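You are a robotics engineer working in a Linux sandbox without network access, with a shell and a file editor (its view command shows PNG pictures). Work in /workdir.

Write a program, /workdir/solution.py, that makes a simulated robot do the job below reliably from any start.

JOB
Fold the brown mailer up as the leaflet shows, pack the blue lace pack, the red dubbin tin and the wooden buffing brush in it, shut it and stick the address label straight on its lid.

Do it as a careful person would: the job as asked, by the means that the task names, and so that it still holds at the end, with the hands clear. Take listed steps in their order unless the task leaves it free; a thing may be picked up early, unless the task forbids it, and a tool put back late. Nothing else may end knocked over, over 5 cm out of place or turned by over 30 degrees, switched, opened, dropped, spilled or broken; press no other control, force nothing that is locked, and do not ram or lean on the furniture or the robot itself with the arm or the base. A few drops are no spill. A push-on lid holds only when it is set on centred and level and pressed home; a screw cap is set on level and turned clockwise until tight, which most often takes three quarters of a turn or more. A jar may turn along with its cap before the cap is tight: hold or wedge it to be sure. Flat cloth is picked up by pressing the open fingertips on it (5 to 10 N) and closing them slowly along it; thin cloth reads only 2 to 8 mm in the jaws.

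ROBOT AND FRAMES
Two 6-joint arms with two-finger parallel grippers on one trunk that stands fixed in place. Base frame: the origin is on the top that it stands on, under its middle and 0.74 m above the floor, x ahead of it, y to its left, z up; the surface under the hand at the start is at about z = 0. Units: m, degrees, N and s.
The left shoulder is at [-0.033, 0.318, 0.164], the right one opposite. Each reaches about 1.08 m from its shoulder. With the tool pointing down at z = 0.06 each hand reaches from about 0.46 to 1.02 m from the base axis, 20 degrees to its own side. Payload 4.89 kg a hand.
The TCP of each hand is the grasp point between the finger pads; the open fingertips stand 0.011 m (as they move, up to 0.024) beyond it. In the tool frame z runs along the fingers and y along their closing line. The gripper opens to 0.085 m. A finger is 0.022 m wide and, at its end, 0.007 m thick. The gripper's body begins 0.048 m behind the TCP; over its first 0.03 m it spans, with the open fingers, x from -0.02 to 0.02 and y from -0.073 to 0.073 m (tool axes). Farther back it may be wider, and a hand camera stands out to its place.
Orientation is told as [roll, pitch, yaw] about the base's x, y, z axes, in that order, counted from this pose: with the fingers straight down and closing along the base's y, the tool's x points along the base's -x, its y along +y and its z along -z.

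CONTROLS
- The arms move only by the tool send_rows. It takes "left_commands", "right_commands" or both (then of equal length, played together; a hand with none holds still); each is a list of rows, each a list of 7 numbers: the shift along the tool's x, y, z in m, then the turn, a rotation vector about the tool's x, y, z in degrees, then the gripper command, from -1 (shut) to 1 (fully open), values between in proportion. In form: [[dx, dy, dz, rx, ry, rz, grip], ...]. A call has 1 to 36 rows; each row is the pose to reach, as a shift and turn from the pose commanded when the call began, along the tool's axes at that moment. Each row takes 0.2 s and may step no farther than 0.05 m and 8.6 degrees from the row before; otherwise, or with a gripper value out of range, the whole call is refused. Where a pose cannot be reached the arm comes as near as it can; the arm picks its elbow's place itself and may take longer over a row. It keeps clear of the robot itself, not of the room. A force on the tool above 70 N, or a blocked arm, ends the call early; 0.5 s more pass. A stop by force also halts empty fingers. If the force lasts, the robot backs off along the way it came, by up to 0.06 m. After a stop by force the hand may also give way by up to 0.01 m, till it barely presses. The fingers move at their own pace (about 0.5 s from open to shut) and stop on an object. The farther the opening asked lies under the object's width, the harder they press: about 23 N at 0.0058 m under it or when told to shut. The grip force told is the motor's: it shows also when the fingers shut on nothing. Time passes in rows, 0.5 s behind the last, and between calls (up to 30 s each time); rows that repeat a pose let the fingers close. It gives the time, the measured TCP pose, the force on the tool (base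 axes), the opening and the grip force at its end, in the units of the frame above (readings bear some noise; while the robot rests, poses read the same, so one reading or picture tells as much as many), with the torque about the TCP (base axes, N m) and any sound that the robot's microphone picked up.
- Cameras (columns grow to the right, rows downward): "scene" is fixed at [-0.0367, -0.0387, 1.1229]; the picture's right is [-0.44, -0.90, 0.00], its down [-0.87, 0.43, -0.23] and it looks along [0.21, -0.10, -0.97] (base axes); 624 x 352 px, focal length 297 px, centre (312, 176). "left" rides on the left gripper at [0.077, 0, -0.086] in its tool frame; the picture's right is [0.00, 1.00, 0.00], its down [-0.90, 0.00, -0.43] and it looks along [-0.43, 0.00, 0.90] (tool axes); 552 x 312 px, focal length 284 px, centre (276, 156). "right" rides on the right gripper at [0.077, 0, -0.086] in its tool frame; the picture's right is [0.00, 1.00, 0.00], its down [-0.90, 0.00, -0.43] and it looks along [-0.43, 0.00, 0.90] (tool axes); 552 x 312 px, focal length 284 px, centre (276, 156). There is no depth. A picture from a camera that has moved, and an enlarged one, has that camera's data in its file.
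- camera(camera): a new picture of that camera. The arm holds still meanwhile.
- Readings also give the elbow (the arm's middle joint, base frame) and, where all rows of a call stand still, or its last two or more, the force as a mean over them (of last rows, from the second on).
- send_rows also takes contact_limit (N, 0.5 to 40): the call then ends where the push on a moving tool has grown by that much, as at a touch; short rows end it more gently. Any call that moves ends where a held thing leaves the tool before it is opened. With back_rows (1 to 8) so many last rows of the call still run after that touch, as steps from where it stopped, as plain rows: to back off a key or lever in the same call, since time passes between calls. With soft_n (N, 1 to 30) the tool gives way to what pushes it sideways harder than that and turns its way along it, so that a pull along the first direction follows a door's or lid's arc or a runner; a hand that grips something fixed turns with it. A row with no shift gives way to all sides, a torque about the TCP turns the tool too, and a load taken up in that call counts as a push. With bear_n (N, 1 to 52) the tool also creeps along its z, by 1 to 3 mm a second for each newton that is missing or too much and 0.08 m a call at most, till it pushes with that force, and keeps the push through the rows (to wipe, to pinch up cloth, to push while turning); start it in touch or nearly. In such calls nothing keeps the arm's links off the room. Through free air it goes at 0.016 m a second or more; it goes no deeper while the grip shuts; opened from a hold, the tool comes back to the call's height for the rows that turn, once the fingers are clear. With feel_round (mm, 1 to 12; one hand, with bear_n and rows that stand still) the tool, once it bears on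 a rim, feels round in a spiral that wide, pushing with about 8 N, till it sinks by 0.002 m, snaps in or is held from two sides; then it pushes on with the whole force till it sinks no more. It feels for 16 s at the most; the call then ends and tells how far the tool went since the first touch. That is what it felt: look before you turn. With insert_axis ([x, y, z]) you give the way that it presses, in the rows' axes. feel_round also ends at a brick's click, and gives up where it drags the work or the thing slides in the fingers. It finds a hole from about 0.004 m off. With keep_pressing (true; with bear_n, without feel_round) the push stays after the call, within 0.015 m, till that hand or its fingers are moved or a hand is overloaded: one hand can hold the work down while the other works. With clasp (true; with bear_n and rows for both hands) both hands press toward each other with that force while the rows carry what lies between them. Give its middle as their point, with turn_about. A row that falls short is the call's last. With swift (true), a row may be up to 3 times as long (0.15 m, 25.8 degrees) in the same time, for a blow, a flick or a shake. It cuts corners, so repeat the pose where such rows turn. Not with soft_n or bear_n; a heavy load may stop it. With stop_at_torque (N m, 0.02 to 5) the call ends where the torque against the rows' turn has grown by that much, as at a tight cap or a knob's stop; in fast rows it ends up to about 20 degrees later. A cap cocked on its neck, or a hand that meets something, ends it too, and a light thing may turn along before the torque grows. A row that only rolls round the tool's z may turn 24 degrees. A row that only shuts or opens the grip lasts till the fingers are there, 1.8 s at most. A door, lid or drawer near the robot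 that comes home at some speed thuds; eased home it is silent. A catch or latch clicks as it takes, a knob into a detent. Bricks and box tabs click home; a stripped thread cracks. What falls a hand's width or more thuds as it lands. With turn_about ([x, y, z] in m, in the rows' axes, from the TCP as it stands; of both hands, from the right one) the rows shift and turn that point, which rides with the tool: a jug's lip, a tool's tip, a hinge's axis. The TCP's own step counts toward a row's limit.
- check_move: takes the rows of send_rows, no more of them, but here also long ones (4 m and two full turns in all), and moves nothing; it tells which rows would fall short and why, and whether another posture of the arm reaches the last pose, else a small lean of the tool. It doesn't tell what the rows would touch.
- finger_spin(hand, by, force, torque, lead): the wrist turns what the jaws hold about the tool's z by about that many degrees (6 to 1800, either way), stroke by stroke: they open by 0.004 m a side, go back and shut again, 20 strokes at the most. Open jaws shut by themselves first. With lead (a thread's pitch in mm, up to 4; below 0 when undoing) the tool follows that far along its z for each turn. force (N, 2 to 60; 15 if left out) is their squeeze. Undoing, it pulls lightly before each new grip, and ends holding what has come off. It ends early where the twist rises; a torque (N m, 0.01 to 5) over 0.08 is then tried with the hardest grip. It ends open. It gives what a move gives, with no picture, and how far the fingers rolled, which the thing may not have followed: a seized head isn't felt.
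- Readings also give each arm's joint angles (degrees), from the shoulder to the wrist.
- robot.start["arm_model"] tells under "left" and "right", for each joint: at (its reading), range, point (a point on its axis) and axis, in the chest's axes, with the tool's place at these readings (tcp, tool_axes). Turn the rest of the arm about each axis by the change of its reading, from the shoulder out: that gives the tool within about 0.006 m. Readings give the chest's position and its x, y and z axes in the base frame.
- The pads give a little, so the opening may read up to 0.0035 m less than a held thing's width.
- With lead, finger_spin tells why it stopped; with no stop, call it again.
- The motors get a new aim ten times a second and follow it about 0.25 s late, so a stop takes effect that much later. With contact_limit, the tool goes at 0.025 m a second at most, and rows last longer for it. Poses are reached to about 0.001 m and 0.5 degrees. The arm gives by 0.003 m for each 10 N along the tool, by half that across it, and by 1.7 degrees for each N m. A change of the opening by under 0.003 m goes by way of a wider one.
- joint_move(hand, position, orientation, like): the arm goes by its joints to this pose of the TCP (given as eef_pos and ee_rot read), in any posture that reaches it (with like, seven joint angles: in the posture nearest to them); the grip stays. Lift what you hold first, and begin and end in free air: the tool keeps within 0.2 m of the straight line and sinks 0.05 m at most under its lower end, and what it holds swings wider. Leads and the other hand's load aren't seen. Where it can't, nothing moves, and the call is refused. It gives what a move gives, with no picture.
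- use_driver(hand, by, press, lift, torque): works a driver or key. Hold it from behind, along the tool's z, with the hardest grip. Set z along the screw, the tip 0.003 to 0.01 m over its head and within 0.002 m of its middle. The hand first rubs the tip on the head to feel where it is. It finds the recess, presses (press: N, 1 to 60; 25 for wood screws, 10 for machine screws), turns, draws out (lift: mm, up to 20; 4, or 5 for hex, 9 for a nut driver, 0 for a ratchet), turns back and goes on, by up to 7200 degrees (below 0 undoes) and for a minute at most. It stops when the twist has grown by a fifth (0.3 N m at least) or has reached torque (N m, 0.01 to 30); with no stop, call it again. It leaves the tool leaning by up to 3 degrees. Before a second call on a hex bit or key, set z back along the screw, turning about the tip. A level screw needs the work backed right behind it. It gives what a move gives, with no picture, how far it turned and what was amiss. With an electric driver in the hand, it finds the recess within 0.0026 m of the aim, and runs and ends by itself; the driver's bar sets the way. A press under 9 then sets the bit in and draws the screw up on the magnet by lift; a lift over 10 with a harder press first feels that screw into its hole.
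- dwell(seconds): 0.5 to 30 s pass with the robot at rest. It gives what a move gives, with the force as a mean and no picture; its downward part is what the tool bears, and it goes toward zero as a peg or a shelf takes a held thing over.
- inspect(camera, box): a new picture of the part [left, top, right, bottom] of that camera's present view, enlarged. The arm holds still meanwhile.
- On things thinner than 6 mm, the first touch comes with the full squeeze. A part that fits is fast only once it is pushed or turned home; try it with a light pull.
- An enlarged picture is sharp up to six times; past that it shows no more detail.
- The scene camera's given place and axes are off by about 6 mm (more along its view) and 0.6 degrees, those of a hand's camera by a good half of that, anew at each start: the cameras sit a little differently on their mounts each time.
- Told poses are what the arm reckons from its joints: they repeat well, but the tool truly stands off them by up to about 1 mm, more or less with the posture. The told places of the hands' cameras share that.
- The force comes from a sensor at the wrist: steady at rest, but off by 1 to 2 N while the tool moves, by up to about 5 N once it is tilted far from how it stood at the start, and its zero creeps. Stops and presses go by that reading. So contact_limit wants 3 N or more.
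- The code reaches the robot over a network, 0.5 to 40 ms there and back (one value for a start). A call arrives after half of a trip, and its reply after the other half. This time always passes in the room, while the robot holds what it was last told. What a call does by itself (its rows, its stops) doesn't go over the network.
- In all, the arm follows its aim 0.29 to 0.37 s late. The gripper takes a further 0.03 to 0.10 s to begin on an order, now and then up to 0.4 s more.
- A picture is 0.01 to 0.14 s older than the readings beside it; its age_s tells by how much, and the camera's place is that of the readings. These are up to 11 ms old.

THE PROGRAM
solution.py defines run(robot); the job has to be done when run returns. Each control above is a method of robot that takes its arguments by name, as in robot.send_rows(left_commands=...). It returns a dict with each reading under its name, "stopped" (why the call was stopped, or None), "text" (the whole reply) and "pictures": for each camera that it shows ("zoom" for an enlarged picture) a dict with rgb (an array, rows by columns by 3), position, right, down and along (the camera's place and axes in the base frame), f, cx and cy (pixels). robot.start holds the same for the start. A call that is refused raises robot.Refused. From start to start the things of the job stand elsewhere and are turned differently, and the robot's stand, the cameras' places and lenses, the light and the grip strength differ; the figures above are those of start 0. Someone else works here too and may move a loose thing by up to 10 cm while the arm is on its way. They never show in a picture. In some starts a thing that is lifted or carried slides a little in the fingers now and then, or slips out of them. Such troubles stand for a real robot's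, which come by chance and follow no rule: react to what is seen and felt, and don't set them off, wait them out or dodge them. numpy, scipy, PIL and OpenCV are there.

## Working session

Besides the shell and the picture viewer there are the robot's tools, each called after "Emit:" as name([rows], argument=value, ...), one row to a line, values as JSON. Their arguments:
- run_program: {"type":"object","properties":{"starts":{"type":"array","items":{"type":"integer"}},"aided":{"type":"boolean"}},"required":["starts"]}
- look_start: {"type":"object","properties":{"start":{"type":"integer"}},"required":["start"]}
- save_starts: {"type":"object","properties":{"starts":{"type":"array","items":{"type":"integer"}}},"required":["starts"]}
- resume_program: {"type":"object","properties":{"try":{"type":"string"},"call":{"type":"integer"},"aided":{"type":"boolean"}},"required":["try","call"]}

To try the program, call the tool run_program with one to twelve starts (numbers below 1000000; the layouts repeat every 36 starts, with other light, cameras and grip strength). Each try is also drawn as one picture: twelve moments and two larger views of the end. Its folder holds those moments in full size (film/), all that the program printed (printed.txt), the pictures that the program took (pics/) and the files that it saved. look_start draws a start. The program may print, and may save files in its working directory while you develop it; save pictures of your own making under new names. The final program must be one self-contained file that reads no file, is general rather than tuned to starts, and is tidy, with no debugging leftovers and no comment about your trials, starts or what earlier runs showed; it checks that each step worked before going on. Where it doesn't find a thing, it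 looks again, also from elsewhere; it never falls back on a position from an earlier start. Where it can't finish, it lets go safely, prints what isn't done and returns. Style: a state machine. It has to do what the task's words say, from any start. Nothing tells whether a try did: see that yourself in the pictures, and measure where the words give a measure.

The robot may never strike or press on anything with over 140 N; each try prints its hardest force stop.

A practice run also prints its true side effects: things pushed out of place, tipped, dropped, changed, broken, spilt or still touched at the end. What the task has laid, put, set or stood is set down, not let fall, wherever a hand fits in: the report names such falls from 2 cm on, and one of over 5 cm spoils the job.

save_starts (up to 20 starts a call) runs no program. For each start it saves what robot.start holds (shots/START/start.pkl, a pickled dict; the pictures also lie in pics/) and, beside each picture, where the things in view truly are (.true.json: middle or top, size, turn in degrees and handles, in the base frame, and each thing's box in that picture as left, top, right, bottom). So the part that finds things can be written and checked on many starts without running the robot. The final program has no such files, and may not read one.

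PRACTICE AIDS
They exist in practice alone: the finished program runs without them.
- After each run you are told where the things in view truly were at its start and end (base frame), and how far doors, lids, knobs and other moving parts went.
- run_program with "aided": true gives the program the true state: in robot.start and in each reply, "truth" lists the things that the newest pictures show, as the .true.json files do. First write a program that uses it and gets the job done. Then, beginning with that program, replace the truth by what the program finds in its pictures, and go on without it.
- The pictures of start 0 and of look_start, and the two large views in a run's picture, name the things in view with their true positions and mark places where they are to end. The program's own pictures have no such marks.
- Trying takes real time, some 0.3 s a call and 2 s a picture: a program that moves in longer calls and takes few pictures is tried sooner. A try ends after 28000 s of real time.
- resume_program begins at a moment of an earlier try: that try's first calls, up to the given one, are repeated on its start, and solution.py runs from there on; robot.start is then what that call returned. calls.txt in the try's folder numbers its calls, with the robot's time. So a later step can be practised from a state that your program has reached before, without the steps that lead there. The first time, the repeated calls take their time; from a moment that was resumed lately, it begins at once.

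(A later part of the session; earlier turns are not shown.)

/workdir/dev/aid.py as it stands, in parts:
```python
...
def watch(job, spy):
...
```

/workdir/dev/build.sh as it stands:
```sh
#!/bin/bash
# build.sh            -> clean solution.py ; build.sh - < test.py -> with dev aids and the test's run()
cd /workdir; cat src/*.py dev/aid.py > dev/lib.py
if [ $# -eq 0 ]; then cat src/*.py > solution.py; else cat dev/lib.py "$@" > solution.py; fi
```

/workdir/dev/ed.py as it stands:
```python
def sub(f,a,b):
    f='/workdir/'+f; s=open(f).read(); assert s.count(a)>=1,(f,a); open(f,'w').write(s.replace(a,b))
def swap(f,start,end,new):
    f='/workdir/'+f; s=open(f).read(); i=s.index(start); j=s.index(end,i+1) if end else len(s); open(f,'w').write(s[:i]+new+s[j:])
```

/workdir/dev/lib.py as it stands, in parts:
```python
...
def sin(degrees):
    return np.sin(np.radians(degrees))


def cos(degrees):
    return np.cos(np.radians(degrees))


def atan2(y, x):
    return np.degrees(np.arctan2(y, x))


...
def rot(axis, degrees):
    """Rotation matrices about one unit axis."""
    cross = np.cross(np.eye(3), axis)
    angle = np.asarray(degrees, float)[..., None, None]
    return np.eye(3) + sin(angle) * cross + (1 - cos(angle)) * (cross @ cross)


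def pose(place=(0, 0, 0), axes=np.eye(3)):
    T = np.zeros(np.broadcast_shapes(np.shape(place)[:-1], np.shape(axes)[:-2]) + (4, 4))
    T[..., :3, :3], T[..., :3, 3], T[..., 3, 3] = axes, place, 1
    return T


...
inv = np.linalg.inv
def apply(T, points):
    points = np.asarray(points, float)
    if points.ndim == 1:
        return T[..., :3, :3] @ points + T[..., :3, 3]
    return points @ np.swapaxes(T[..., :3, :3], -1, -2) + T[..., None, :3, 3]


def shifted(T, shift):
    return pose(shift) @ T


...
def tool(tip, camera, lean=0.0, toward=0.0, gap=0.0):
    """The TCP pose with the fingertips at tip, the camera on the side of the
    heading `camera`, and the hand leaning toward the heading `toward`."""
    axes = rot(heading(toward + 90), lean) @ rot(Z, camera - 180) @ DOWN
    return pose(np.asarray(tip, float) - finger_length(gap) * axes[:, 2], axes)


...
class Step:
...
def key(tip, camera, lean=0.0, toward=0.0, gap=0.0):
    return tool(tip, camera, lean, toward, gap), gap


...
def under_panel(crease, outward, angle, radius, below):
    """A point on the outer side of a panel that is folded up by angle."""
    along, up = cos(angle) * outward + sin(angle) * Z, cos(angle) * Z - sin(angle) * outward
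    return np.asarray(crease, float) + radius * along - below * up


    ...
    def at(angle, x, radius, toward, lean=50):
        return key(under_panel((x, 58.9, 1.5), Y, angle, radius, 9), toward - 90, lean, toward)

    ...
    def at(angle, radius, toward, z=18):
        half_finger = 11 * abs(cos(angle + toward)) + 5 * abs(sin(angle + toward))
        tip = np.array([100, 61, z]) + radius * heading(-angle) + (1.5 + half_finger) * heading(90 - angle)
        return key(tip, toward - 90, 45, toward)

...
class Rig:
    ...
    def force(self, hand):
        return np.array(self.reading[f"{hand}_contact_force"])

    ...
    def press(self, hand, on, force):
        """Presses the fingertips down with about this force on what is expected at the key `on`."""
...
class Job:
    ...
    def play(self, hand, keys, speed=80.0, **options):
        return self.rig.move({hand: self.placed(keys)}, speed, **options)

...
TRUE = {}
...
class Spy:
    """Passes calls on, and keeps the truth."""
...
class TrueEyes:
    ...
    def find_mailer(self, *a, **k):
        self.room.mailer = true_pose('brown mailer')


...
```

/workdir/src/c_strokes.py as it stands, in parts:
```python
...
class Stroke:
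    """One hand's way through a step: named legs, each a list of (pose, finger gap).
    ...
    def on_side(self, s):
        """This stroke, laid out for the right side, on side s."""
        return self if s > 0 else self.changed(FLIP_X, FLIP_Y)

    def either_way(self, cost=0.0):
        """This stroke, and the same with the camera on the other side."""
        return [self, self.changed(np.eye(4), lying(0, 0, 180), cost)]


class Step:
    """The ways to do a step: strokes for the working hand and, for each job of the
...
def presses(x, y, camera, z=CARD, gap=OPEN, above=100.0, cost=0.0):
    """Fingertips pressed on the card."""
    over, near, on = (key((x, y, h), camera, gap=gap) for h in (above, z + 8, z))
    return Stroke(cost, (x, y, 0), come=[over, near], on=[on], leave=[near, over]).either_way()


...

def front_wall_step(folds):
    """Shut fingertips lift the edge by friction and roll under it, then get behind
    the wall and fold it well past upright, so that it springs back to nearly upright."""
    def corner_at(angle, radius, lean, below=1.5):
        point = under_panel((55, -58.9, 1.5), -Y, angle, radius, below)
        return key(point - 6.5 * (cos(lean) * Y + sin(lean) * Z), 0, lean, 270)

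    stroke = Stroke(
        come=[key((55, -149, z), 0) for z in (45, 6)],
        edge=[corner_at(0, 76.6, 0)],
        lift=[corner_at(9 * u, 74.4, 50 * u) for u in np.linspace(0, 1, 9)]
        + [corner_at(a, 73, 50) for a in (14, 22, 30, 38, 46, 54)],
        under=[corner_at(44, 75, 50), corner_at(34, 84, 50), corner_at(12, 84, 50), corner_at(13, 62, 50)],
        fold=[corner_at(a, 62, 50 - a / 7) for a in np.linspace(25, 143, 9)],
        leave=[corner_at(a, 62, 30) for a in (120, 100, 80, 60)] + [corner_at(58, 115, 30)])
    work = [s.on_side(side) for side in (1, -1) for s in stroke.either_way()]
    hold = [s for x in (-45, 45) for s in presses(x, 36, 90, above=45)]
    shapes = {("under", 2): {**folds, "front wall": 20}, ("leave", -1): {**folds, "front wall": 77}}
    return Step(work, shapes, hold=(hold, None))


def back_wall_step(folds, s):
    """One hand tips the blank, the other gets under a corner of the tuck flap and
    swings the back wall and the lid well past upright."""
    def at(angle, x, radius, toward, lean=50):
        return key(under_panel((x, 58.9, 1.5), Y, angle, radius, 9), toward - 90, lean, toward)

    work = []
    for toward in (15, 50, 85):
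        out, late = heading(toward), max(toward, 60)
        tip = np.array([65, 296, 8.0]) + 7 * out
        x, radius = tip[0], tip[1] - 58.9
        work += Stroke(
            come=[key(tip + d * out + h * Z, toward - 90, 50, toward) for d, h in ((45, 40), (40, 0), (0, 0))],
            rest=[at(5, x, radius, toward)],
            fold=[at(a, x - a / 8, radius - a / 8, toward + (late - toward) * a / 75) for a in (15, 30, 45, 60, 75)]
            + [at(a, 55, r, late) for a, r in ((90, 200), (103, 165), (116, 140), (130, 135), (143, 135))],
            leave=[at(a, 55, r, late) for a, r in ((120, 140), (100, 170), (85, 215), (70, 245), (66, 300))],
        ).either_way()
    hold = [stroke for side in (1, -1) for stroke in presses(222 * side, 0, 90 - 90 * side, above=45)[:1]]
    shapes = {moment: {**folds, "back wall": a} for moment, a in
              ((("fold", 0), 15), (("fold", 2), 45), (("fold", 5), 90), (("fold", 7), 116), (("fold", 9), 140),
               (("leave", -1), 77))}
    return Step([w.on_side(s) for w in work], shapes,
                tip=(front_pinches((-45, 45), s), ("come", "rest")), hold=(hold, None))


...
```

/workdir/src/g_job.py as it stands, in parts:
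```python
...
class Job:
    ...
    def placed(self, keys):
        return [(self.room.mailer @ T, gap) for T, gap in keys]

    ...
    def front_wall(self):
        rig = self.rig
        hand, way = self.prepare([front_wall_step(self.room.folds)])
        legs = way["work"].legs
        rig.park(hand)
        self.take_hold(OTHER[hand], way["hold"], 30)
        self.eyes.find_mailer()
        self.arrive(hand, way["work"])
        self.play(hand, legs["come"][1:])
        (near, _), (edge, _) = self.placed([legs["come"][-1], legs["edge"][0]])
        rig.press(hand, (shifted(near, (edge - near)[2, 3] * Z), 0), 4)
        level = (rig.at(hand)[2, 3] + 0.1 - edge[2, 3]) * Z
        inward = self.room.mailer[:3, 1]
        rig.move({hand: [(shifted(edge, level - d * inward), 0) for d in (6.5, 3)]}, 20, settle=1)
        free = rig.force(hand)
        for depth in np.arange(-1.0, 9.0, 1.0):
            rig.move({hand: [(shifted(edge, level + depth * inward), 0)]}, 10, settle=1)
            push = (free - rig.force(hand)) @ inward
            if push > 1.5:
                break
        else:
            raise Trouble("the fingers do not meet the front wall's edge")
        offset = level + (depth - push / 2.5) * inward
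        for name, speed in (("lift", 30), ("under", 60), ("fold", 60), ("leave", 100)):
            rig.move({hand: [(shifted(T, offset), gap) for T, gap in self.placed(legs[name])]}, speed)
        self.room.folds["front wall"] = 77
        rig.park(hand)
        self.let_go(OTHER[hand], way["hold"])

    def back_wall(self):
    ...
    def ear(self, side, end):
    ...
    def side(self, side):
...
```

Emit:
resume_program(try="018_start1", call=13, aided=true)

```text
start 1: the program ran to its end; ended at 75 s after 26 calls; force stops 0; side effects: kit box is still touched; picture: runs/020_start1/film.png
truly, at the start (base frame, m): brown mailer middle [0.246, 0.246, 0.002], turned 89.0 degrees; blue lace pack middle [0.102, 0.734, 0.018], turned -110.0 degrees; brown mailer inside top [0.242, 0.246, 0.003], turned 89.0 degrees; red dubbin tin middle [0.187, 0.704, 0.018], turned -114.0 degrees; wooden buffing brush middle [0.275, 0.684, 0.019], turned -103.0 degrees; address label middle [0.214, -0.086, 0.075], turned 124.0 degrees; brown mailer left front ear middle [0.34, 0.118, 0.002], turned to -0.0 degrees (shut 90.0, open 0.0); brown mailer left inner wall middle [0.242, 0.021, 0.002], turned to 0.0 degrees (shut 90.0, open 0.0); goods board middle [0.188, 0.709, 0.005], turned -106.0 degrees; brown mailer left wall top middle [0.243, 0.062, 0.002], turned to 0.0 degrees (shut 90.0, open 0.0); brown mailer left outer wall middle [0.244, 0.104, 0.002], turned to -0.0 degrees (shut 90.0, open 0.0); brown mailer front wall middle [0.344, 0.244, 0.002], turned to 0.0 degrees (shut 90.0, open 0.0); label feeder middle [0.184, -0.106, 0.038], turned 124.0 degrees; brown mailer left back ear middle [0.148, 0.121, 0.002], turned to 0.0 degrees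 (shut 90.0, open 0.0); brown mailer right front ear middle [0.345, 0.371, 0.002], turned to -0.0 degrees (shut 90.0, open 0.0); brown mailer right inner wall middle [0.25, 0.471, 0.002], turned to 0.0 degrees (shut 90.0, open 0.0)
truly, at the end (base frame, m): brown mailer middle [0.246, 0.247, 0.002], turned 89.0 degrees; blue lace pack middle [0.102, 0.734, 0.018], turned -110.0 degrees; brown mailer inside top [0.242, 0.247, 0.003], turned 89.0 degrees; red dubbin tin middle [0.187, 0.704, 0.018], turned -114.0 degrees; wooden buffing brush middle [0.275, 0.684, 0.019], turned -103.0 degrees; address label middle [0.214, -0.086, 0.075], turned 124.0 degrees; brown mailer back wall middle [0.148, 0.248, 0.002], turned to 0.0 degrees (shut 90.0, open 0.0); brown mailer left back ear middle [0.148, 0.121, 0.002], turned to 0.0 degrees (shut 90.0, open 0.0); brown mailer left outer wall middle [0.244, 0.105, 0.002], turned to 0.0 degrees (shut 90.0, open 0.0); brown mailer front wall middle [0.343, 0.246, 0.002], turned to 0.4 degrees (shut 90.0, open 0.0); brown mailer right front ear middle [0.343, 0.373, 0.002], turned to -0.0 degrees (shut 90.0, open 0.0); brown mailer right outer wall middle [0.247, 0.389, 0.002], turned to 0.0 degrees (shut 90.0, open 0.0); brown mailer left front ear middle [0.341, 0.12, 0.002], turned to 0.0 degrees (shut 90.0, open 0.0); brown mailer lid middle [0.052, 0.249, 0.002], turned to -0.0 degrees (shut 90.0, open 0.0); brown mailer left lid wing middle [0.052, 0.128, 0.002], turned to 0.0 degrees (shut 90.0, open 0.0); brown mailer left inner wall middle [0.244, 0.022, 0.002], turned to -0.0 degrees (shut 90.0, open 0.0)
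truly, parts that move: brown mailer left front ear turns from 90 (shut) to 0 (open) degrees: -0 at the start, -0 to -0 on the way, 0 at the end; brown mailer left inner wall turns from 90 (shut) to 0 (open) degrees: 0 at the start, 0 to 0 on the way, -0 at the end; brown mailer left wall top turns from 90 (shut) to 0 (open) degrees: 0 at the start, 0 to 0 on the way, 0 at the end; brown mailer left outer wall turns from 90 (shut) to 0 (open) degrees: -0 at the start, -0 to -0 on the way, 0 at the end; brown mailer front wall turns from 90 (shut) to 0 (open) degrees: 0 at the start, 0 to 9.3 on the way, 0.4 at the end; brown mailer left back ear turns from 90 (shut) to 0 (open) degrees: 0 at the start, 0 to 0 on the way, 0 at the end; brown mailer right front ear turns from 90 (shut) to 0 (open) degrees: -0 at the start, -0 to -0 on the way, -0 at the end; brown mailer right inner wall turns from 90 (shut) to 0 (open) degrees: 0 at the start, 0 to 0 on the way, 0 at the end
5 [-138.5    6.4] F[-9.5 -0.5] a5.0
10 [-137.9   12.1] F[-9.5 -1.2] a9.3
20 [-132.1   23.6] F[ 0.2 -0.1] a0.3
30 [-127.2   34.7] F[-0.  -0.1] a0.3
40 [-120.    44.9] F[-0.1 -0.6] a0.3
50 [-111.7   53.8] F[ 0.5 -0.2] a0.3
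60 [-100.8   59.2] F[ 0.1 -0.4] a0.3
70 [-88.6  60.4] F[-0.3 -0.7] a0.3
80 [-77.1  59.4] F[-0.2 -0.2] a0.3
90 [-66.8  58.8] F[ 0.1 -0.3] a0.3
105 [-51.4  57.3] F[-0.  0.] a0.3
120 [-38.1  52.2] F[-0.1  0. ] a0.3
135 [-25.6  42.8] F[-0.  -0.4] a0.3
141 [-20.9  39. ] F[ 0.5 -0.3] a0.3
rest [-103.7   44.4] F[0.2 0. ] a0.3
back [-91.1  49.8] F[0.1 0.1] a0.3 -> [-40.1  62.4] F[ 0.1 -0.2] a0.3
back [-104.9   33.8] F[0.4 0.4] a0.3 -> [-40.3  62.1] F[ 0.1 -0.3] a0.3
back [-111.7   19.3] F[0.7 0.2] a0.4 -> [-40.6  61.9] F[-0.4  0. ] a0.4
back [-114.1    5.5] F[-0.  -0.3] a0.4 -> [-40.1  62.2] F[ 0.1 -0.1] a0.4
```

```bash
cd /workdir && dev/build.sh - <<'EOF'
Eyes=TrueEyes
def run(robot):
    spy=Spy(robot); j=Job(spy); j.eyes.find_mailer(); rig=j.rig; M=j.room.mailer; h='left'
    def st(): return 'F%s a%.0f'%(((rig.force(h)-F0)@M[:3,:3])[1:].round(),TRUE['front wall']['now'])
    F0=rig.force(h)
    for name,cam,w,gap,pre,roll in (('pad',0,-15,30,4,0),('pad',0,-15,30,4,20),('back',0,6.5,0,5,20),('back',0,6.5,0,5,35),('side',90,11,0,2.5,0),('side',90,11,0,2.5,20),('side',90,11,0,2.5,35)):
        def k(a,r,lean=0): return key(under_panel((55,-58.9,1.5),-Y,a,r,1.5)-w*(cos(lean)*Y+sin(lean)*Z)-0.7*Z,cam,lean,270,gap)
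        j.play(h,[key((55,-145-w,15),cam,gap=gap)],settle=2)
        j.play(h,[k(0,82),k(0,79)],30,settle=1); j.play(h,[k(0,76.6-pre)],15,settle=1); s=st()
        for a in (3,8,12,16,20,30):
            j.play(h,[k(a,76.6-pre,roll*(a>3))],30,settle=1); s+=' | '+st()
            if TRUE['front wall']['now']<a/2: break
        print(name,pre,roll,s)
        j.play(h,[k(a,85,roll),key((55,-140-w,60),cam,gap=gap)])
        if TRUE['front wall']['now']>1.5:
            b=TRUE['front wall']['now']
            j.play(h,[key((55,-115,60),cam,gap=gap),key((55,-115,2),cam,gap=gap)],50,settle=2); j.play(h,[key((55,-115,40),cam,gap=gap),key((55,-165,40),cam,gap=gap)]); print('  rest',b,'flattened',TRUE['front wall']['now'])
            if TRUE['front wall']['now']>1.5: return
EOF
```

```text
(no output)
```

Emit:
resume_program(try="018_start1", call=13, aided=true)

```text
start 1: the program ran to its end; ended at 93 s after 43 calls; force stops 0; side effects: kit box is still touched; picture: runs/021_start1/film.png
truly, at the start (base frame, m): brown mailer middle [0.246, 0.246, 0.002], turned 89.0 degrees; blue lace pack middle [0.102, 0.734, 0.018], turned -110.0 degrees; brown mailer inside top [0.242, 0.246, 0.003], turned 89.0 degrees; red dubbin tin middle [0.187, 0.704, 0.018], turned -114.0 degrees; wooden buffing brush middle [0.275, 0.684, 0.019], turned -103.0 degrees; address label middle [0.214, -0.086, 0.075], turned 124.0 degrees; brown mailer left front ear middle [0.34, 0.118, 0.002], turned to -0.0 degrees (shut 90.0, open 0.0); brown mailer left inner wall middle [0.242, 0.021, 0.002], turned to 0.0 degrees (shut 90.0, open 0.0); goods board middle [0.188, 0.709, 0.005], turned -106.0 degrees; brown mailer left wall top middle [0.243, 0.062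, 0.002], turned to 0.0 degrees (shut 90.0, open 0.0); brown mailer left outer wall middle [0.244, 0.104, 0.002], turned to -0.0 degrees (shut 90.0, open 0.0); brown mailer front wall middle [0.344, 0.244, 0.002], turned to 0.0 degrees (shut 90.0, open 0.0); label feeder middle [0.184, -0.106, 0.038], turned 124.0 degrees; brown mailer left back ear middle [0.148, 0.121, 0.002], turned to 0.0 degrees (shut 90.0, open 0.0); brown mailer right front ear middle [0.345, 0.371, 0.002], turned to -0.0 degrees (shut 90.0, open 0.0); brown mailer right inner wall middle [0.25, 0.471, 0.002], turned to 0.0 degrees (shut 90.0, open 0.0)
truly, at the end (base frame, m): brown mailer middle [0.245, 0.247, 0.002], turned 90.0 degrees; blue lace pack middle [0.102, 0.734, 0.018], turned -110.0 degrees; brown mailer inside top [0.241, 0.247, 0.003], turned 90.0 degrees; red dubbin tin middle [0.187, 0.704, 0.018], turned -114.0 degrees; wooden buffing brush middle [0.275, 0.684, 0.019], turned -103.0 degrees; address label middle [0.214, -0.086, 0.075], turned 124.0 degrees; brown mailer back wall middle [0.147, 0.248, 0.002], turned to 0.0 degrees (shut 90.0, open 0.0); brown mailer left back ear middle [0.148, 0.121, 0.002], turned to 0.0 degrees (shut 90.0, open 0.0); brown mailer left outer wall middle [0.245, 0.105, 0.002], turned to 0.0 degrees (shut 90.0, open 0.0); brown mailer front wall middle [0.342, 0.247, 0.002], turned to 1.2 degrees (shut 90.0, open 0.0); brown mailer right front ear middle [0.341, 0.374, 0.002], turned to -0.0 degrees (shut 90.0, open 0.0); brown mailer left front ear middle [0.341, 0.121, 0.002], turned to 0.0 degrees (shut 90.0, open 0.0); brown mailer lid middle [0.051, 0.248, 0.002], turned to -0.0 degrees (shut 90.0, open 0.0); brown mailer left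 lid wing middle [0.052, 0.127, 0.002], turned to 0.0 degrees (shut 90.0, open 0.0); brown mailer right back ear middle [0.149, 0.374, 0.002], turned to 0.0 degrees (shut 90.0, open 0.0); brown mailer left inner wall middle [0.244, 0.022, 0.002], turned to -0.0 degrees (shut 90.0, open 0.0)
truly, parts that move: brown mailer left front ear turns from 90 (shut) to 0 (open) degrees: -0 at the start, -0 to -0 on the way, 0 at the end; brown mailer left inner wall turns from 90 (shut) to 0 (open) degrees: 0 at the start, 0 to 0 on the way, -0 at the end; brown mailer left wall top turns from 90 (shut) to 0 (open) degrees: 0 at the start, 0 to 0 on the way, 0 at the end; brown mailer left outer wall turns from 90 (shut) to 0 (open) degrees: -0 at the start, -0 to -0 on the way, 0 at the end; brown mailer front wall turns from 90 (shut) to 0 (open) degrees: 0 at the start, 0 to 8.5 on the way, 1.2 at the end; brown mailer left back ear turns from 90 (shut) to 0 (open) degrees: 0 at the start, 0 to 0 on the way, 0 at the end; brown mailer right front ear turns from 90 (shut) to 0 (open) degrees: -0 at the start, -0 to -0 on the way, -0 at the end; brown mailer right inner wall turns from 90 (shut) to 0 (open) degrees: 0 at the start, 0 to 0 on the way, 0 at the end
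pad 4 0 F[-4.  7.] a-0 | F[ 0. -0.] a-0
pad 4 20 F[-4.  7.] a-0 | F[ 1. -0.] a-0
back 5 20 F[-9. -0.] a1 | F[-8. -1.] a3 | F[-7. -0.] a7 | F[-0. -0.] a-0
back 5 35 F[-8. -1.] a1 | F[-6. -1.] a3 | F[-4. -1.] a6 | F[-5. -1.] a8 | F[-1.  1.] a0
side 2.5 0 F[-1.  0.] a0 | F[-3. -0.] a2 | F[-2. -1.] a5 | F[0. 0.] a0
side 2.5 20 F[-2.  0.] a0 | F[-3. -0.] a3 | F[ 0. -0.] a1
side 2.5 35 F[-3.  0.] a1 | F[-0. -0.] a1
```

```bash
cd /workdir && dev/build.sh - <<'EOF'
Eyes=TrueEyes
def run(robot):
    spy=Spy(robot); j=Job(spy); j.eyes.find_mailer(); rig=j.rig; M=j.room.mailer; h='left'
    def st():
        f=TRUE['front wall']; m=TRUE['brown mailer']; T=inv(M)@rig.at(h)
        return 'corner%s F%s a%.1f handle%s pivot%s floor%s H%s %s'%(max(apply(T,[(0,6.5,24.2),(0,-6.5,24.2)]),key=lambda p:p[1])[1:],((rig.force(h)-F0)@M[:3,:3])[1:],f['now'],apply(inv(M),1000*np.array(f['handles'][0]))[1:],apply(inv(M),1000*np.array(f['pivot']))[1:],m['foot_top_z'],(inv(M)@rig.at('right'))[:3,3],rig.force('right')@M[:3,:3])
    F0=rig.force(h)
    for name,cam,w,gap,pre,roll in (('back',0,6.5,0,5,0),('back',0,6.5,0,5,45)):
        def k(a,r,lean=0): return key(under_panel((55,-58.9,1.5),-Y,a,r,1.5)-w*(cos(lean)*Y+sin(lean)*Z)-0.7*Z,cam,lean,270,gap)
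        j.play(h,[key((55,-145-w,15),cam,gap=gap)],settle=2); print(st())
        j.play(h,[k(0,82),k(0,79)],30,settle=1); j.play(h,[k(0,76.6-pre)],15,settle=1)
        for a in (0,4,8,11,14,17):
            j.play(h,[k(a,76.6-pre,roll*(a>4))],30,settle=1); print(a,st())
            robot.inspect(camera=h,box=[226,185,326,241])
        j.play(h,[k(a,85,roll),key((55,-140-w,60),cam,gap=gap)])
EOF
```

```text
(no output)
```

Emit:
resume_program(try="018_start1", call=13, aided=true)

```text
start 1: the program crashed; ended at 29 s after 1 calls; force stops 0; side effects: kit box is still touched; picture: runs/022_start1/film.png
truly, at the start (base frame, m): brown mailer middle [0.246, 0.246, 0.002], turned 89.0 degrees; blue lace pack middle [0.102, 0.734, 0.018], turned -110.0 degrees; brown mailer inside top [0.242, 0.246, 0.003], turned 89.0 degrees; red dubbin tin middle [0.187, 0.704, 0.018], turned -114.0 degrees; wooden buffing brush middle [0.275, 0.684, 0.019], turned -103.0 degrees; address label middle [0.214, -0.086, 0.075], turned 124.0 degrees; brown mailer left front ear middle [0.34, 0.118, 0.002], turned to -0.0 degrees (shut 90.0, open 0.0); brown mailer left inner wall middle [0.242, 0.021, 0.002], turned to 0.0 degrees (shut 90.0, open 0.0); goods board middle [0.188, 0.709, 0.005], turned -106.0 degrees; brown mailer left wall top middle [0.243, 0.062, 0.002], turned to 0.0 degrees (shut 90.0, open 0.0); brown mailer left outer wall middle [0.244, 0.104, 0.002], turned to -0.0 degrees (shut 90.0, open 0.0); brown mailer front wall middle [0.344, 0.244, 0.002], turned to 0.0 degrees (shut 90.0, open 0.0); label feeder middle [0.184, -0.106, 0.038], turned 124.0 degrees; brown mailer left back ear middle [0.148, 0.121, 0.002], turned to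 0.0 degrees (shut 90.0, open 0.0); brown mailer right front ear middle [0.345, 0.371, 0.002], turned to -0.0 degrees (shut 90.0, open 0.0); brown mailer right inner wall middle [0.25, 0.471, 0.002], turned to 0.0 degrees (shut 90.0, open 0.0)
truly, at the end (base frame, m): brown mailer middle [0.246, 0.246, 0.002], turned 89.0 degrees; blue lace pack middle [0.102, 0.734, 0.018], turned -110.0 degrees; brown mailer inside top [0.242, 0.246, 0.003], turned 89.0 degrees; red dubbin tin middle [0.187, 0.704, 0.018], turned -114.0 degrees; wooden buffing brush middle [0.275, 0.684, 0.019], turned -103.0 degrees; address label middle [0.214, -0.086, 0.075], turned 124.0 degrees; brown mailer back wall middle [0.149, 0.248, 0.002], turned to 0.0 degrees (shut 90.0, open 0.0); brown mailer front wall middle [0.344, 0.245, 0.002], turned to 0.0 degrees (shut 90.0, open 0.0); brown mailer right front ear middle [0.345, 0.371, 0.002], turned to 0.0 degrees (shut 90.0, open 0.0); brown mailer left back ear middle [0.148, 0.121, 0.002], turned to 0.0 degrees (shut 90.0, open 0.0); brown mailer left outer wall middle [0.244, 0.104, 0.002], turned to 0.0 degrees (shut 90.0, open 0.0); brown mailer left front ear middle [0.34, 0.118, 0.002], turned to 0.0 degrees (shut 90.0, open 0.0); brown mailer lid middle [0.053, 0.25, 0.002], turned to -0.0 degrees (shut 90.0, open 0.0); brown mailer left lid wing middle [0.051, 0.129, 0.002], turned to 0.0 degrees (shut 90.0, open 0.0); brown mailer right outer wall middle [0.249, 0.388, 0.002], turned to 0.0 degrees (shut 90.0, open 0.0); brown mailer right back ear middle [0.152, 0.374, 0.002], turned to 0.0 degrees (shut 90.0, open 0.0)
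truly, parts that move: brown mailer left front ear turns from 90 (shut) to 0 (open) degrees: -0 at the start, -0 to -0 on the way, 0 at the end; brown mailer left inner wall turns from 90 (shut) to 0 (open) degrees: 0 at the start, 0 to 0 on the way, 0 at the end; brown mailer left wall top turns from 90 (shut) to 0 (open) degrees: 0 at the start, 0 to 0 on the way, 0 at the end; brown mailer left outer wall turns from 90 (shut) to 0 (open) degrees: -0 at the start, -0 to -0 on the way, 0 at the end; brown mailer front wall turns from 90 (shut) to 0 (open) degrees: 0 at the start, 0 to 0 on the way, 0 at the end; brown mailer left back ear turns from 90 (shut) to 0 (open) degrees: 0 at the start, 0 to 0 on the way, 0 at the end; brown mailer right front ear turns from 90 (shut) to 0 (open) degrees: -0 at the start, -0 to -0 on the way, 0 at the end; brown mailer right inner wall turns from 90 (shut) to 0 (open) degrees: 0 at the start, 0 to 0 on the way, 0 at the end
Traceback (most recent call last):
  File "solution.py", line 1059, in run
    j.play(h,[key((55,-145-w,15),cam,gap=gap)],settle=2); print(st())
                                                                ~~^^
  File "solution.py", line 1055, in st
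    return 'corner%s F%s a%.1f handle%s pivot%s floor%s H%s %s'%(max(apply(T,[(0,6.5,24.2),(0,-6.5,24.2)]),key=lambda p:p[1])[1:],((rig.force(h)-F0)@M[:3,:3])[1:],f['now'],apply(inv(M),1000*np.array(f['handles'][0]))[1:],apply(inv(M),1000*np.array(f['pivot']))[1:],m['foot_top_z'],(inv(M)@rig.at('right'))[:3,3],rig.force('right')@M[:3,:3])
                                                                                                                                                                                                       ~^^^^^^^^^^^
KeyError: 'handles'
```

```bash
cd /workdir && cat > dev/mont.py <<'EOF'
import sys,cv2,numpy as np
n=int(sys.argv[1]); w=int(sys.argv[2]); a=[cv2.imread(f) for f in sys.argv[3:]]; h=w*312//552
a=[cv2.resize(x,(w,h),interpolation=cv2.INTER_AREA if x.shape[1]>w else cv2.INTER_CUBIC) for x in a]
for x,f in zip(a,sys.argv[3:]): cv2.putText(x,'/'.join(f.split('/')[1::2])[:-4],(3,12),0,0.4,(0,0,255))
a+=[a[0]*0]*(-len(a)%n)
cv2.imwrite('/workdir/pics/m.png',np.vstack([np.hstack(a[i:i+n]) for i in range(0,len(a),n)]))
EOF
python3 dev/mont.py 3 420 runs/022_start1/pics/*zoom.png
```

```text
[ WARN:0@0.007] global loadsave.cpp:275 findDecoder imread_('runs/022_start1/pics/*zoom.png'): can't open/read file: check file path/integrity
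Traceback (most recent call last):
  File "/workdir/dev/mont.py", line 3, in <module>
    a=[cv2.resize(x,(w,h),interpolation=cv2.INTER_AREA if x.shape[1]>w else cv2.INTER_CUBIC) for x in a]
                                                          ^^^^^^^
AttributeError: 'NoneType' object has no attribute 'shape'
```

View /workdir/pics/m.png

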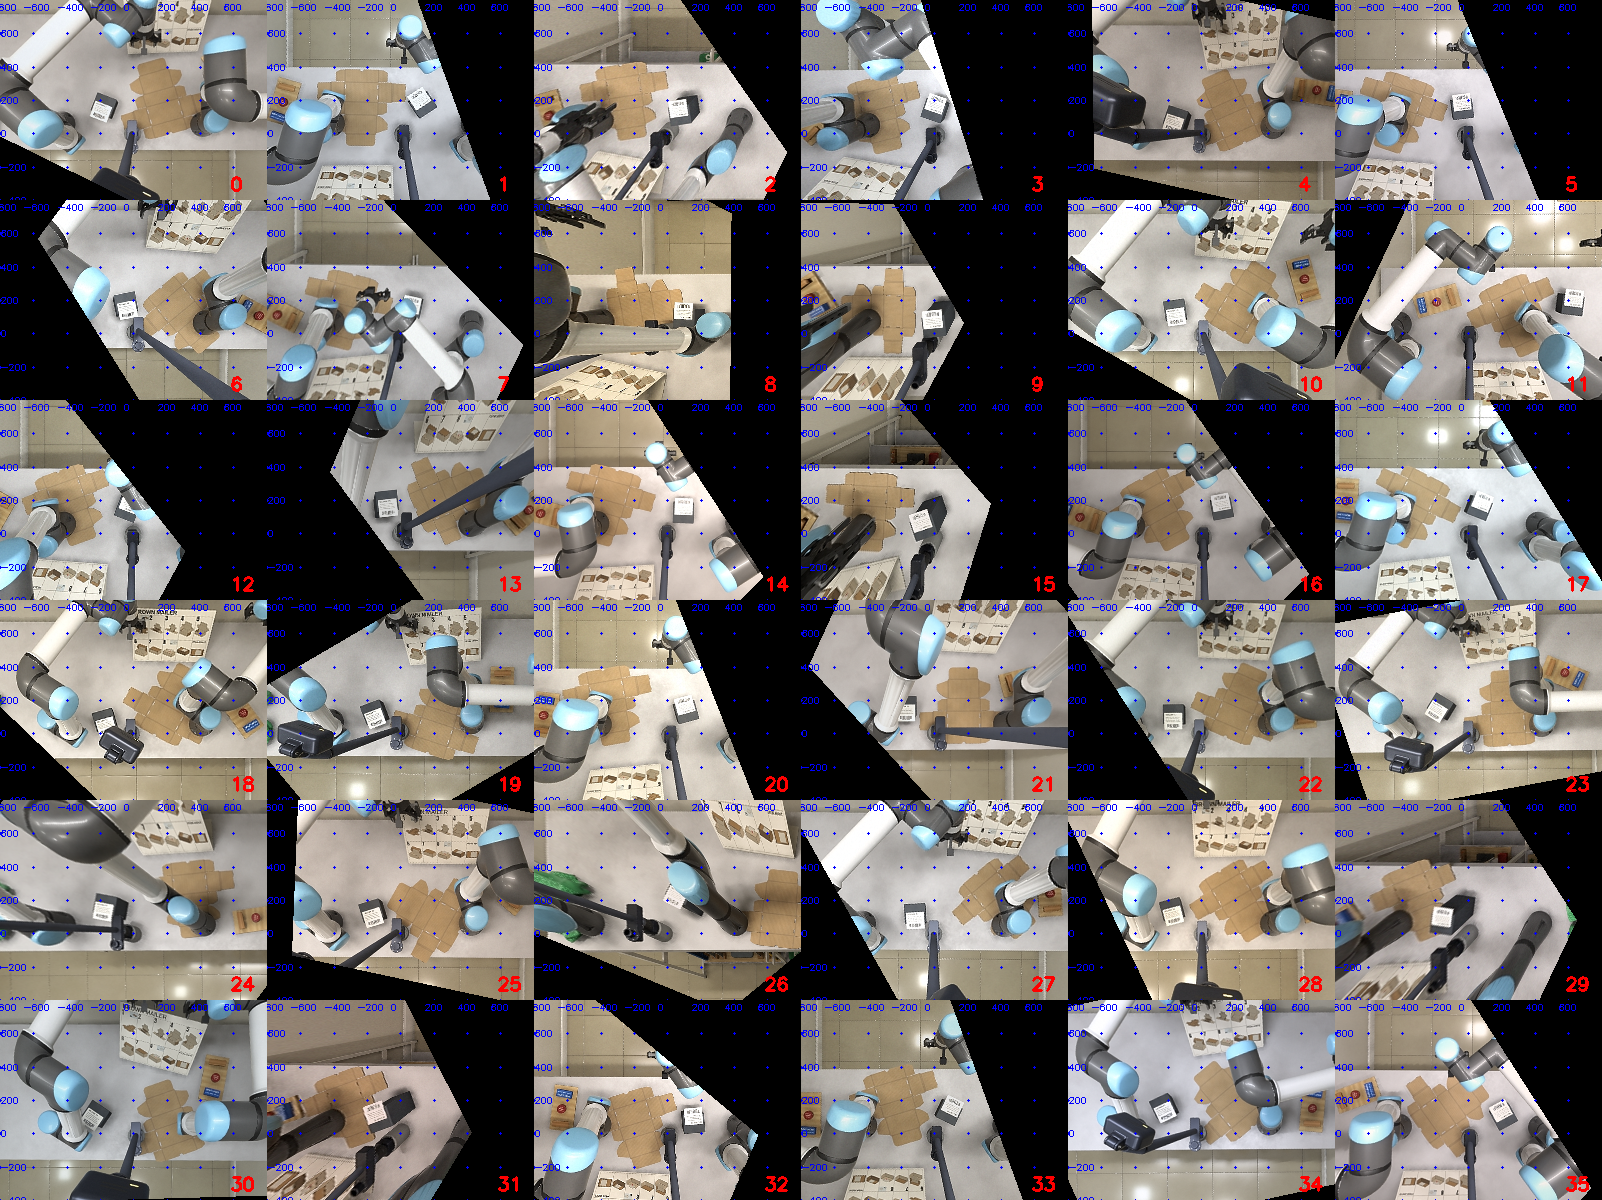

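```bash
cd /workdir/dev && python3 - <<'EOF'
from ed import *
swap('src/c_strokes.py','def front_wall_step','def back_wall_step','''def front_wall_step(folds):
    """One fingertip lifts the edge a little by friction and hands it over to the flank of the
    other. Both then fold the wall well past upright, so that it springs back to nearly upright."""
    def flanks(first, second):
        """The hand with its two fingers' leading corners at these (y, z)."""
        (y, z), (dy, dz) = np.add(first, second) / 2, np.subtract(first, second)
        turn = rot(Z, atan2(dy, 56)) @ rot(Y, -atan2(dz, 56))
        return pose((55, y, z), turn) @ tool((0, -11, 0), 270, gap=50), 50.0

    def level(y, z):
        return flanks((y, z), (y, z))

    def behind(angle, radius=58):
        return level(*under_panel((0, -58.9, 1.5), -Y, angle, radius, 1.5)[1:])

    edge = -135.5
    stroke = Stroke(
        come=[flanks((edge - 8, z), (edge - 15, z + 1)) for z in (45, 6)],
        on=[flanks((edge - 8, 0), (edge - 15, 1))],
        lift=[flanks((edge + a, za), (edge + b, zb)) for a, za, b, zb in
              ((-5, 0, -12, 1), (5, 0, -2, 1), (5, 0, -2, 1), (5, 4, -2, 1), (5, 9, -2, 1), (5, 9, 5, 1),
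               (-1, 9, 7, 1), (0, 9, 8, 9))],
        fold=[level(-58.9 - 70 * cos(a) - 1.5 * sin(a), 75 * sin(a) - 7) for a in (15, 25, 35, 45, 55, 65)]
        + [behind(a) for a in (75, 90, 105, 120, 132, 143)],
        leave=[behind(a) for a in (120, 95, 70, 55)] + [behind(58, 115)])
    work = [s.on_side(side) for side in (1, -1) for s in stroke.either_way()]
    hold = [s for x in (-45, 45) for s in presses(x, 36, 90, above=45)]
    shapes = {("fold", 1): {**folds, "front wall": 20}, ("leave", -1): {**folds, "front wall": 77}}
    return Step(work, shapes, hold=(hold, None))


''')
swap('src/g_job.py','        (near, _), (edge, _) =','        self.room.folds["front wall"] = 77','''        on = self.placed(legs["on"])[0]
        rig.press(hand, on, 5)
        level = (rig.at(hand)[2, 3] - on[0][2, 3]) * Z
        for name, speed in (("lift", 12), ("fold", 50), ("leave", 100)):
            rig.move({hand: [(shifted(T, level), gap) for T, gap in self.placed(legs[name])]}, speed)
''')
s=open('aid.py').read()+'''

def keywise(rig, below=61):
    """Plays slow moves key by key, so that each is logged."""
    move = rig.move
    def each(ways, speed=100.0, **kw):
        if speed >= below or not rig.keywise: return move(ways, speed, **kw)
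        for keys in zip(*ways.values()):
            if move({h: [k] for h, k in zip(ways, keys)}, speed, **kw): return True
    rig.move, rig.keywise = each, True
'''
open('aid.py','w').write(s)
EOF
./build.sh - <<'EOF'
Eyes=TrueEyes
def run(robot):
    spy=Spy(robot); TRUE.setdefault('mailer leaflet',dict(centre=[-0.275,0.3],yaw=90))
    j=Job(spy); j.room.table=[-395,395]; j.eyes.find_mailer(); watch(j,spy); keywise(j.rig)
    j.front_wall(); print('FRONT'); j.rig.keywise=False
    if TRUE['front wall']['now']<60: return
    j.back_wall(); print('BACK')
    if TRUE['back wall']['now']<60: return
    j.ear('right','front'); j.ear('right','back'); print('EARS'); j.rig.keywise=True; j.side('right')
EOF
```

```text
(no output)
```

Emit:
run_program(starts=[1], aided=true)

```text
start 1: the program crashed; ended at 26 s after 9 calls; force stops 0; side effects: none; picture: runs/023_start1/film.png
truly, at the start (base frame, m): brown mailer middle [0.246, 0.246, 0.002], turned 89.0 degrees; blue lace pack middle [0.102, 0.734, 0.018], turned -110.0 degrees; brown mailer inside top [0.242, 0.246, 0.003], turned 89.0 degrees; red dubbin tin middle [0.187, 0.704, 0.018], turned -114.0 degrees; wooden buffing brush middle [0.275, 0.684, 0.019], turned -103.0 degrees; address label middle [0.214, -0.086, 0.075], turned 124.0 degrees; brown mailer left front ear middle [0.34, 0.118, 0.002], turned to -0.0 degrees (shut 90.0, open 0.0); brown mailer left inner wall middle [0.242, 0.021, 0.002], turned to 0.0 degrees (shut 90.0, open 0.0); goods board middle [0.188, 0.709, 0.005], turned -106.0 degrees; brown mailer left wall top middle [0.243, 0.062, 0.002], turned to 0.0 degrees (shut 90.0, open 0.0); brown mailer left outer wall middle [0.244, 0.104, 0.002], turned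 to -0.0 degrees (shut 90.0, open 0.0); brown mailer front wall middle [0.344, 0.244, 0.002], turned to 0.0 degrees (shut 90.0, open 0.0); label feeder middle [0.184, -0.106, 0.038], turned 124.0 degrees; brown mailer left back ear middle [0.148, 0.121, 0.002], turned to 0.0 degrees (shut 90.0, open 0.0); brown mailer right front ear middle [0.345, 0.371, 0.002], turned to -0.0 degrees (shut 90.0, open 0.0); brown mailer right inner wall middle [0.25, 0.471, 0.002], turned to 0.0 degrees (shut 90.0, open 0.0)
truly, at the end (base frame, m): brown mailer middle [0.246, 0.246, 0.002], turned 89.0 degrees; blue lace pack middle [0.102, 0.734, 0.018], turned -110.0 degrees; brown mailer inside top [0.242, 0.246, 0.003], turned 89.0 degrees; red dubbin tin middle [0.187, 0.704, 0.018], turned -114.0 degrees; wooden buffing brush middle [0.275, 0.684, 0.019], turned -103.0 degrees; address label middle [0.214, -0.086, 0.075], turned 124.0 degrees; brown mailer back wall middle [0.149, 0.247, 0.002], turned to -0.0 degrees (shut 90.0, open 0.0); brown mailer front wall middle [0.344, 0.244, 0.002], turned to 0.0 degrees (shut 90.0, open 0.0); brown mailer left outer wall middle [0.244, 0.104, 0.002], turned to 0.0 degrees (shut 90.0, open 0.0); brown mailer left front ear middle [0.341, 0.118, 0.002], turned to 0.0 degrees (shut 90.0, open 0.0); brown mailer right outer wall middle [0.249, 0.388, 0.002], turned to 0.0 degrees (shut 90.0, open 0.0); brown mailer right back ear middle [0.152, 0.374, 0.002], turned to 0.0 degrees (shut 90.0, open 0.0); brown mailer right front ear middle [0.344, 0.371, 0.002], turned to 0.0 degrees (shut 90.0, open 0.0); brown mailer lid middle [0.053, 0.249, 0.002], turned to 0.0 degrees (shut 90.0, open 0.0); brown mailer left inner wall middle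 [0.243, 0.021, 0.002], turned to -0.0 degrees (shut 90.0, open 0.0); brown mailer left lid wing middle [0.052, 0.128, 0.002], turned to 0.0 degrees (shut 90.0, open 0.0)
truly, parts that move: brown mailer left front ear turns from 90 (shut) to 0 (open) degrees: -0 at the start, -0 to -0 on the way, 0 at the end; brown mailer left inner wall turns from 90 (shut) to 0 (open) degrees: 0 at the start, 0 to 0 on the way, -0 at the end; brown mailer left wall top turns from 90 (shut) to 0 (open) degrees: 0 at the start, 0 to 0 on the way, -0 at the end; brown mailer left outer wall turns from 90 (shut) to 0 (open) degrees: -0 at the start, -0 to -0 on the way, 0 at the end; brown mailer front wall turns from 90 (shut) to 0 (open) degrees: 0 at the start, 0 to 0 on the way, 0 at the end; brown mailer left back ear turns from 90 (shut) to 0 (open) degrees: 0 at the start, 0 to 0 on the way, 0 at the end; brown mailer right front ear turns from 90 (shut) to 0 (open) degrees: -0 at the start, -0 to -0 on the way, 0 at the end; brown mailer right inner wall turns from 90 (shut) to 0 (open) degrees: 0 at the start, 0 to 0 on the way, 0 at the end
#3 t15 r[0,-95,11] F[1,0,0] g85
#4 t17 r[1,-95,3] F[-1,1,8] g86
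#5 t18 r[1,-95,3] F[-1,1,8] g86
#6 t19 r[1,-95,3] F[0,2,11] g86
#7 t20 r[1,-94,3] F[1,0,11] g86
#8 t21 r[0,-95,45] F[0,0,-1] g85 dM[20,-4,-12,0]
#9 t26 dM[0,0,0,0]
Traceback (most recent call last):
  File "solution.py", line 1063, in run
    j.front_wall(); print('FRONT'); j.rig.keywise=False
    ~~~~~~~~~~~~^^
  File "solution.py", line 911, in front_wall
    self.take_hold(OTHER[hand], way["hold"], 30)
    ~~~~~~~~~~~~~~^^^^^^^^^^^^^^^^^^^^^^^^^^^^^^
  File "solution.py", line 864, in take_hold
    self.arrive(hand, stroke)
    ~~~~~~~~~~~^^^^^^^^^^^^^^
  File "solution.py", line 861, in arrive
    self.rig.travel(hand, *self.placed(stroke.legs["come"])[0], load)
    ~~~~~~~~~~~~~~~^^^^^^^^^^^^^^^^^^^^^^^^^^^^^^^^^^^^^^^^^^^^^^^^^^
  File "solution.py", line 826, in travel
    self.move({hand: [(poses[k], gap) for k in kept[1:]] + [(goal, gap)]}, 240)
    ~~~~~~~~~^^^^^^^^^^^^^^^^^^^^^^^^^^^^^^^^^^^^^^^^^^^^^^^^^^^^^^^^^^^^^^^^^^
  File "solution.py", line 1055, in each
    if speed >= below or not rig.keywise: return move(ways, speed, **kw)
                                                 ~~~~^^^^^^^^^^^^^^^^^^^
  File "solution.py", line 804, in move
    return self.send({hand: keys[1:] + keys[-1:] * settle for hand, keys in rows.items()}, **options)
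           ~~~~~~~~~^^^^^^^^^^^^^^^^^^^^^^^^^^^^^^^^^^^^^^^^^^^^^^^^^^^^^^^^^^^^^^^^^^^^^^^^^^^^^^^^^
  File "solution.py", line 790, in send
    raise Trouble(f"the arm stopped: {stopped}")
<run_path>.Trouble: the arm stopped: right hand out of reach, approached as far as the arm can
```

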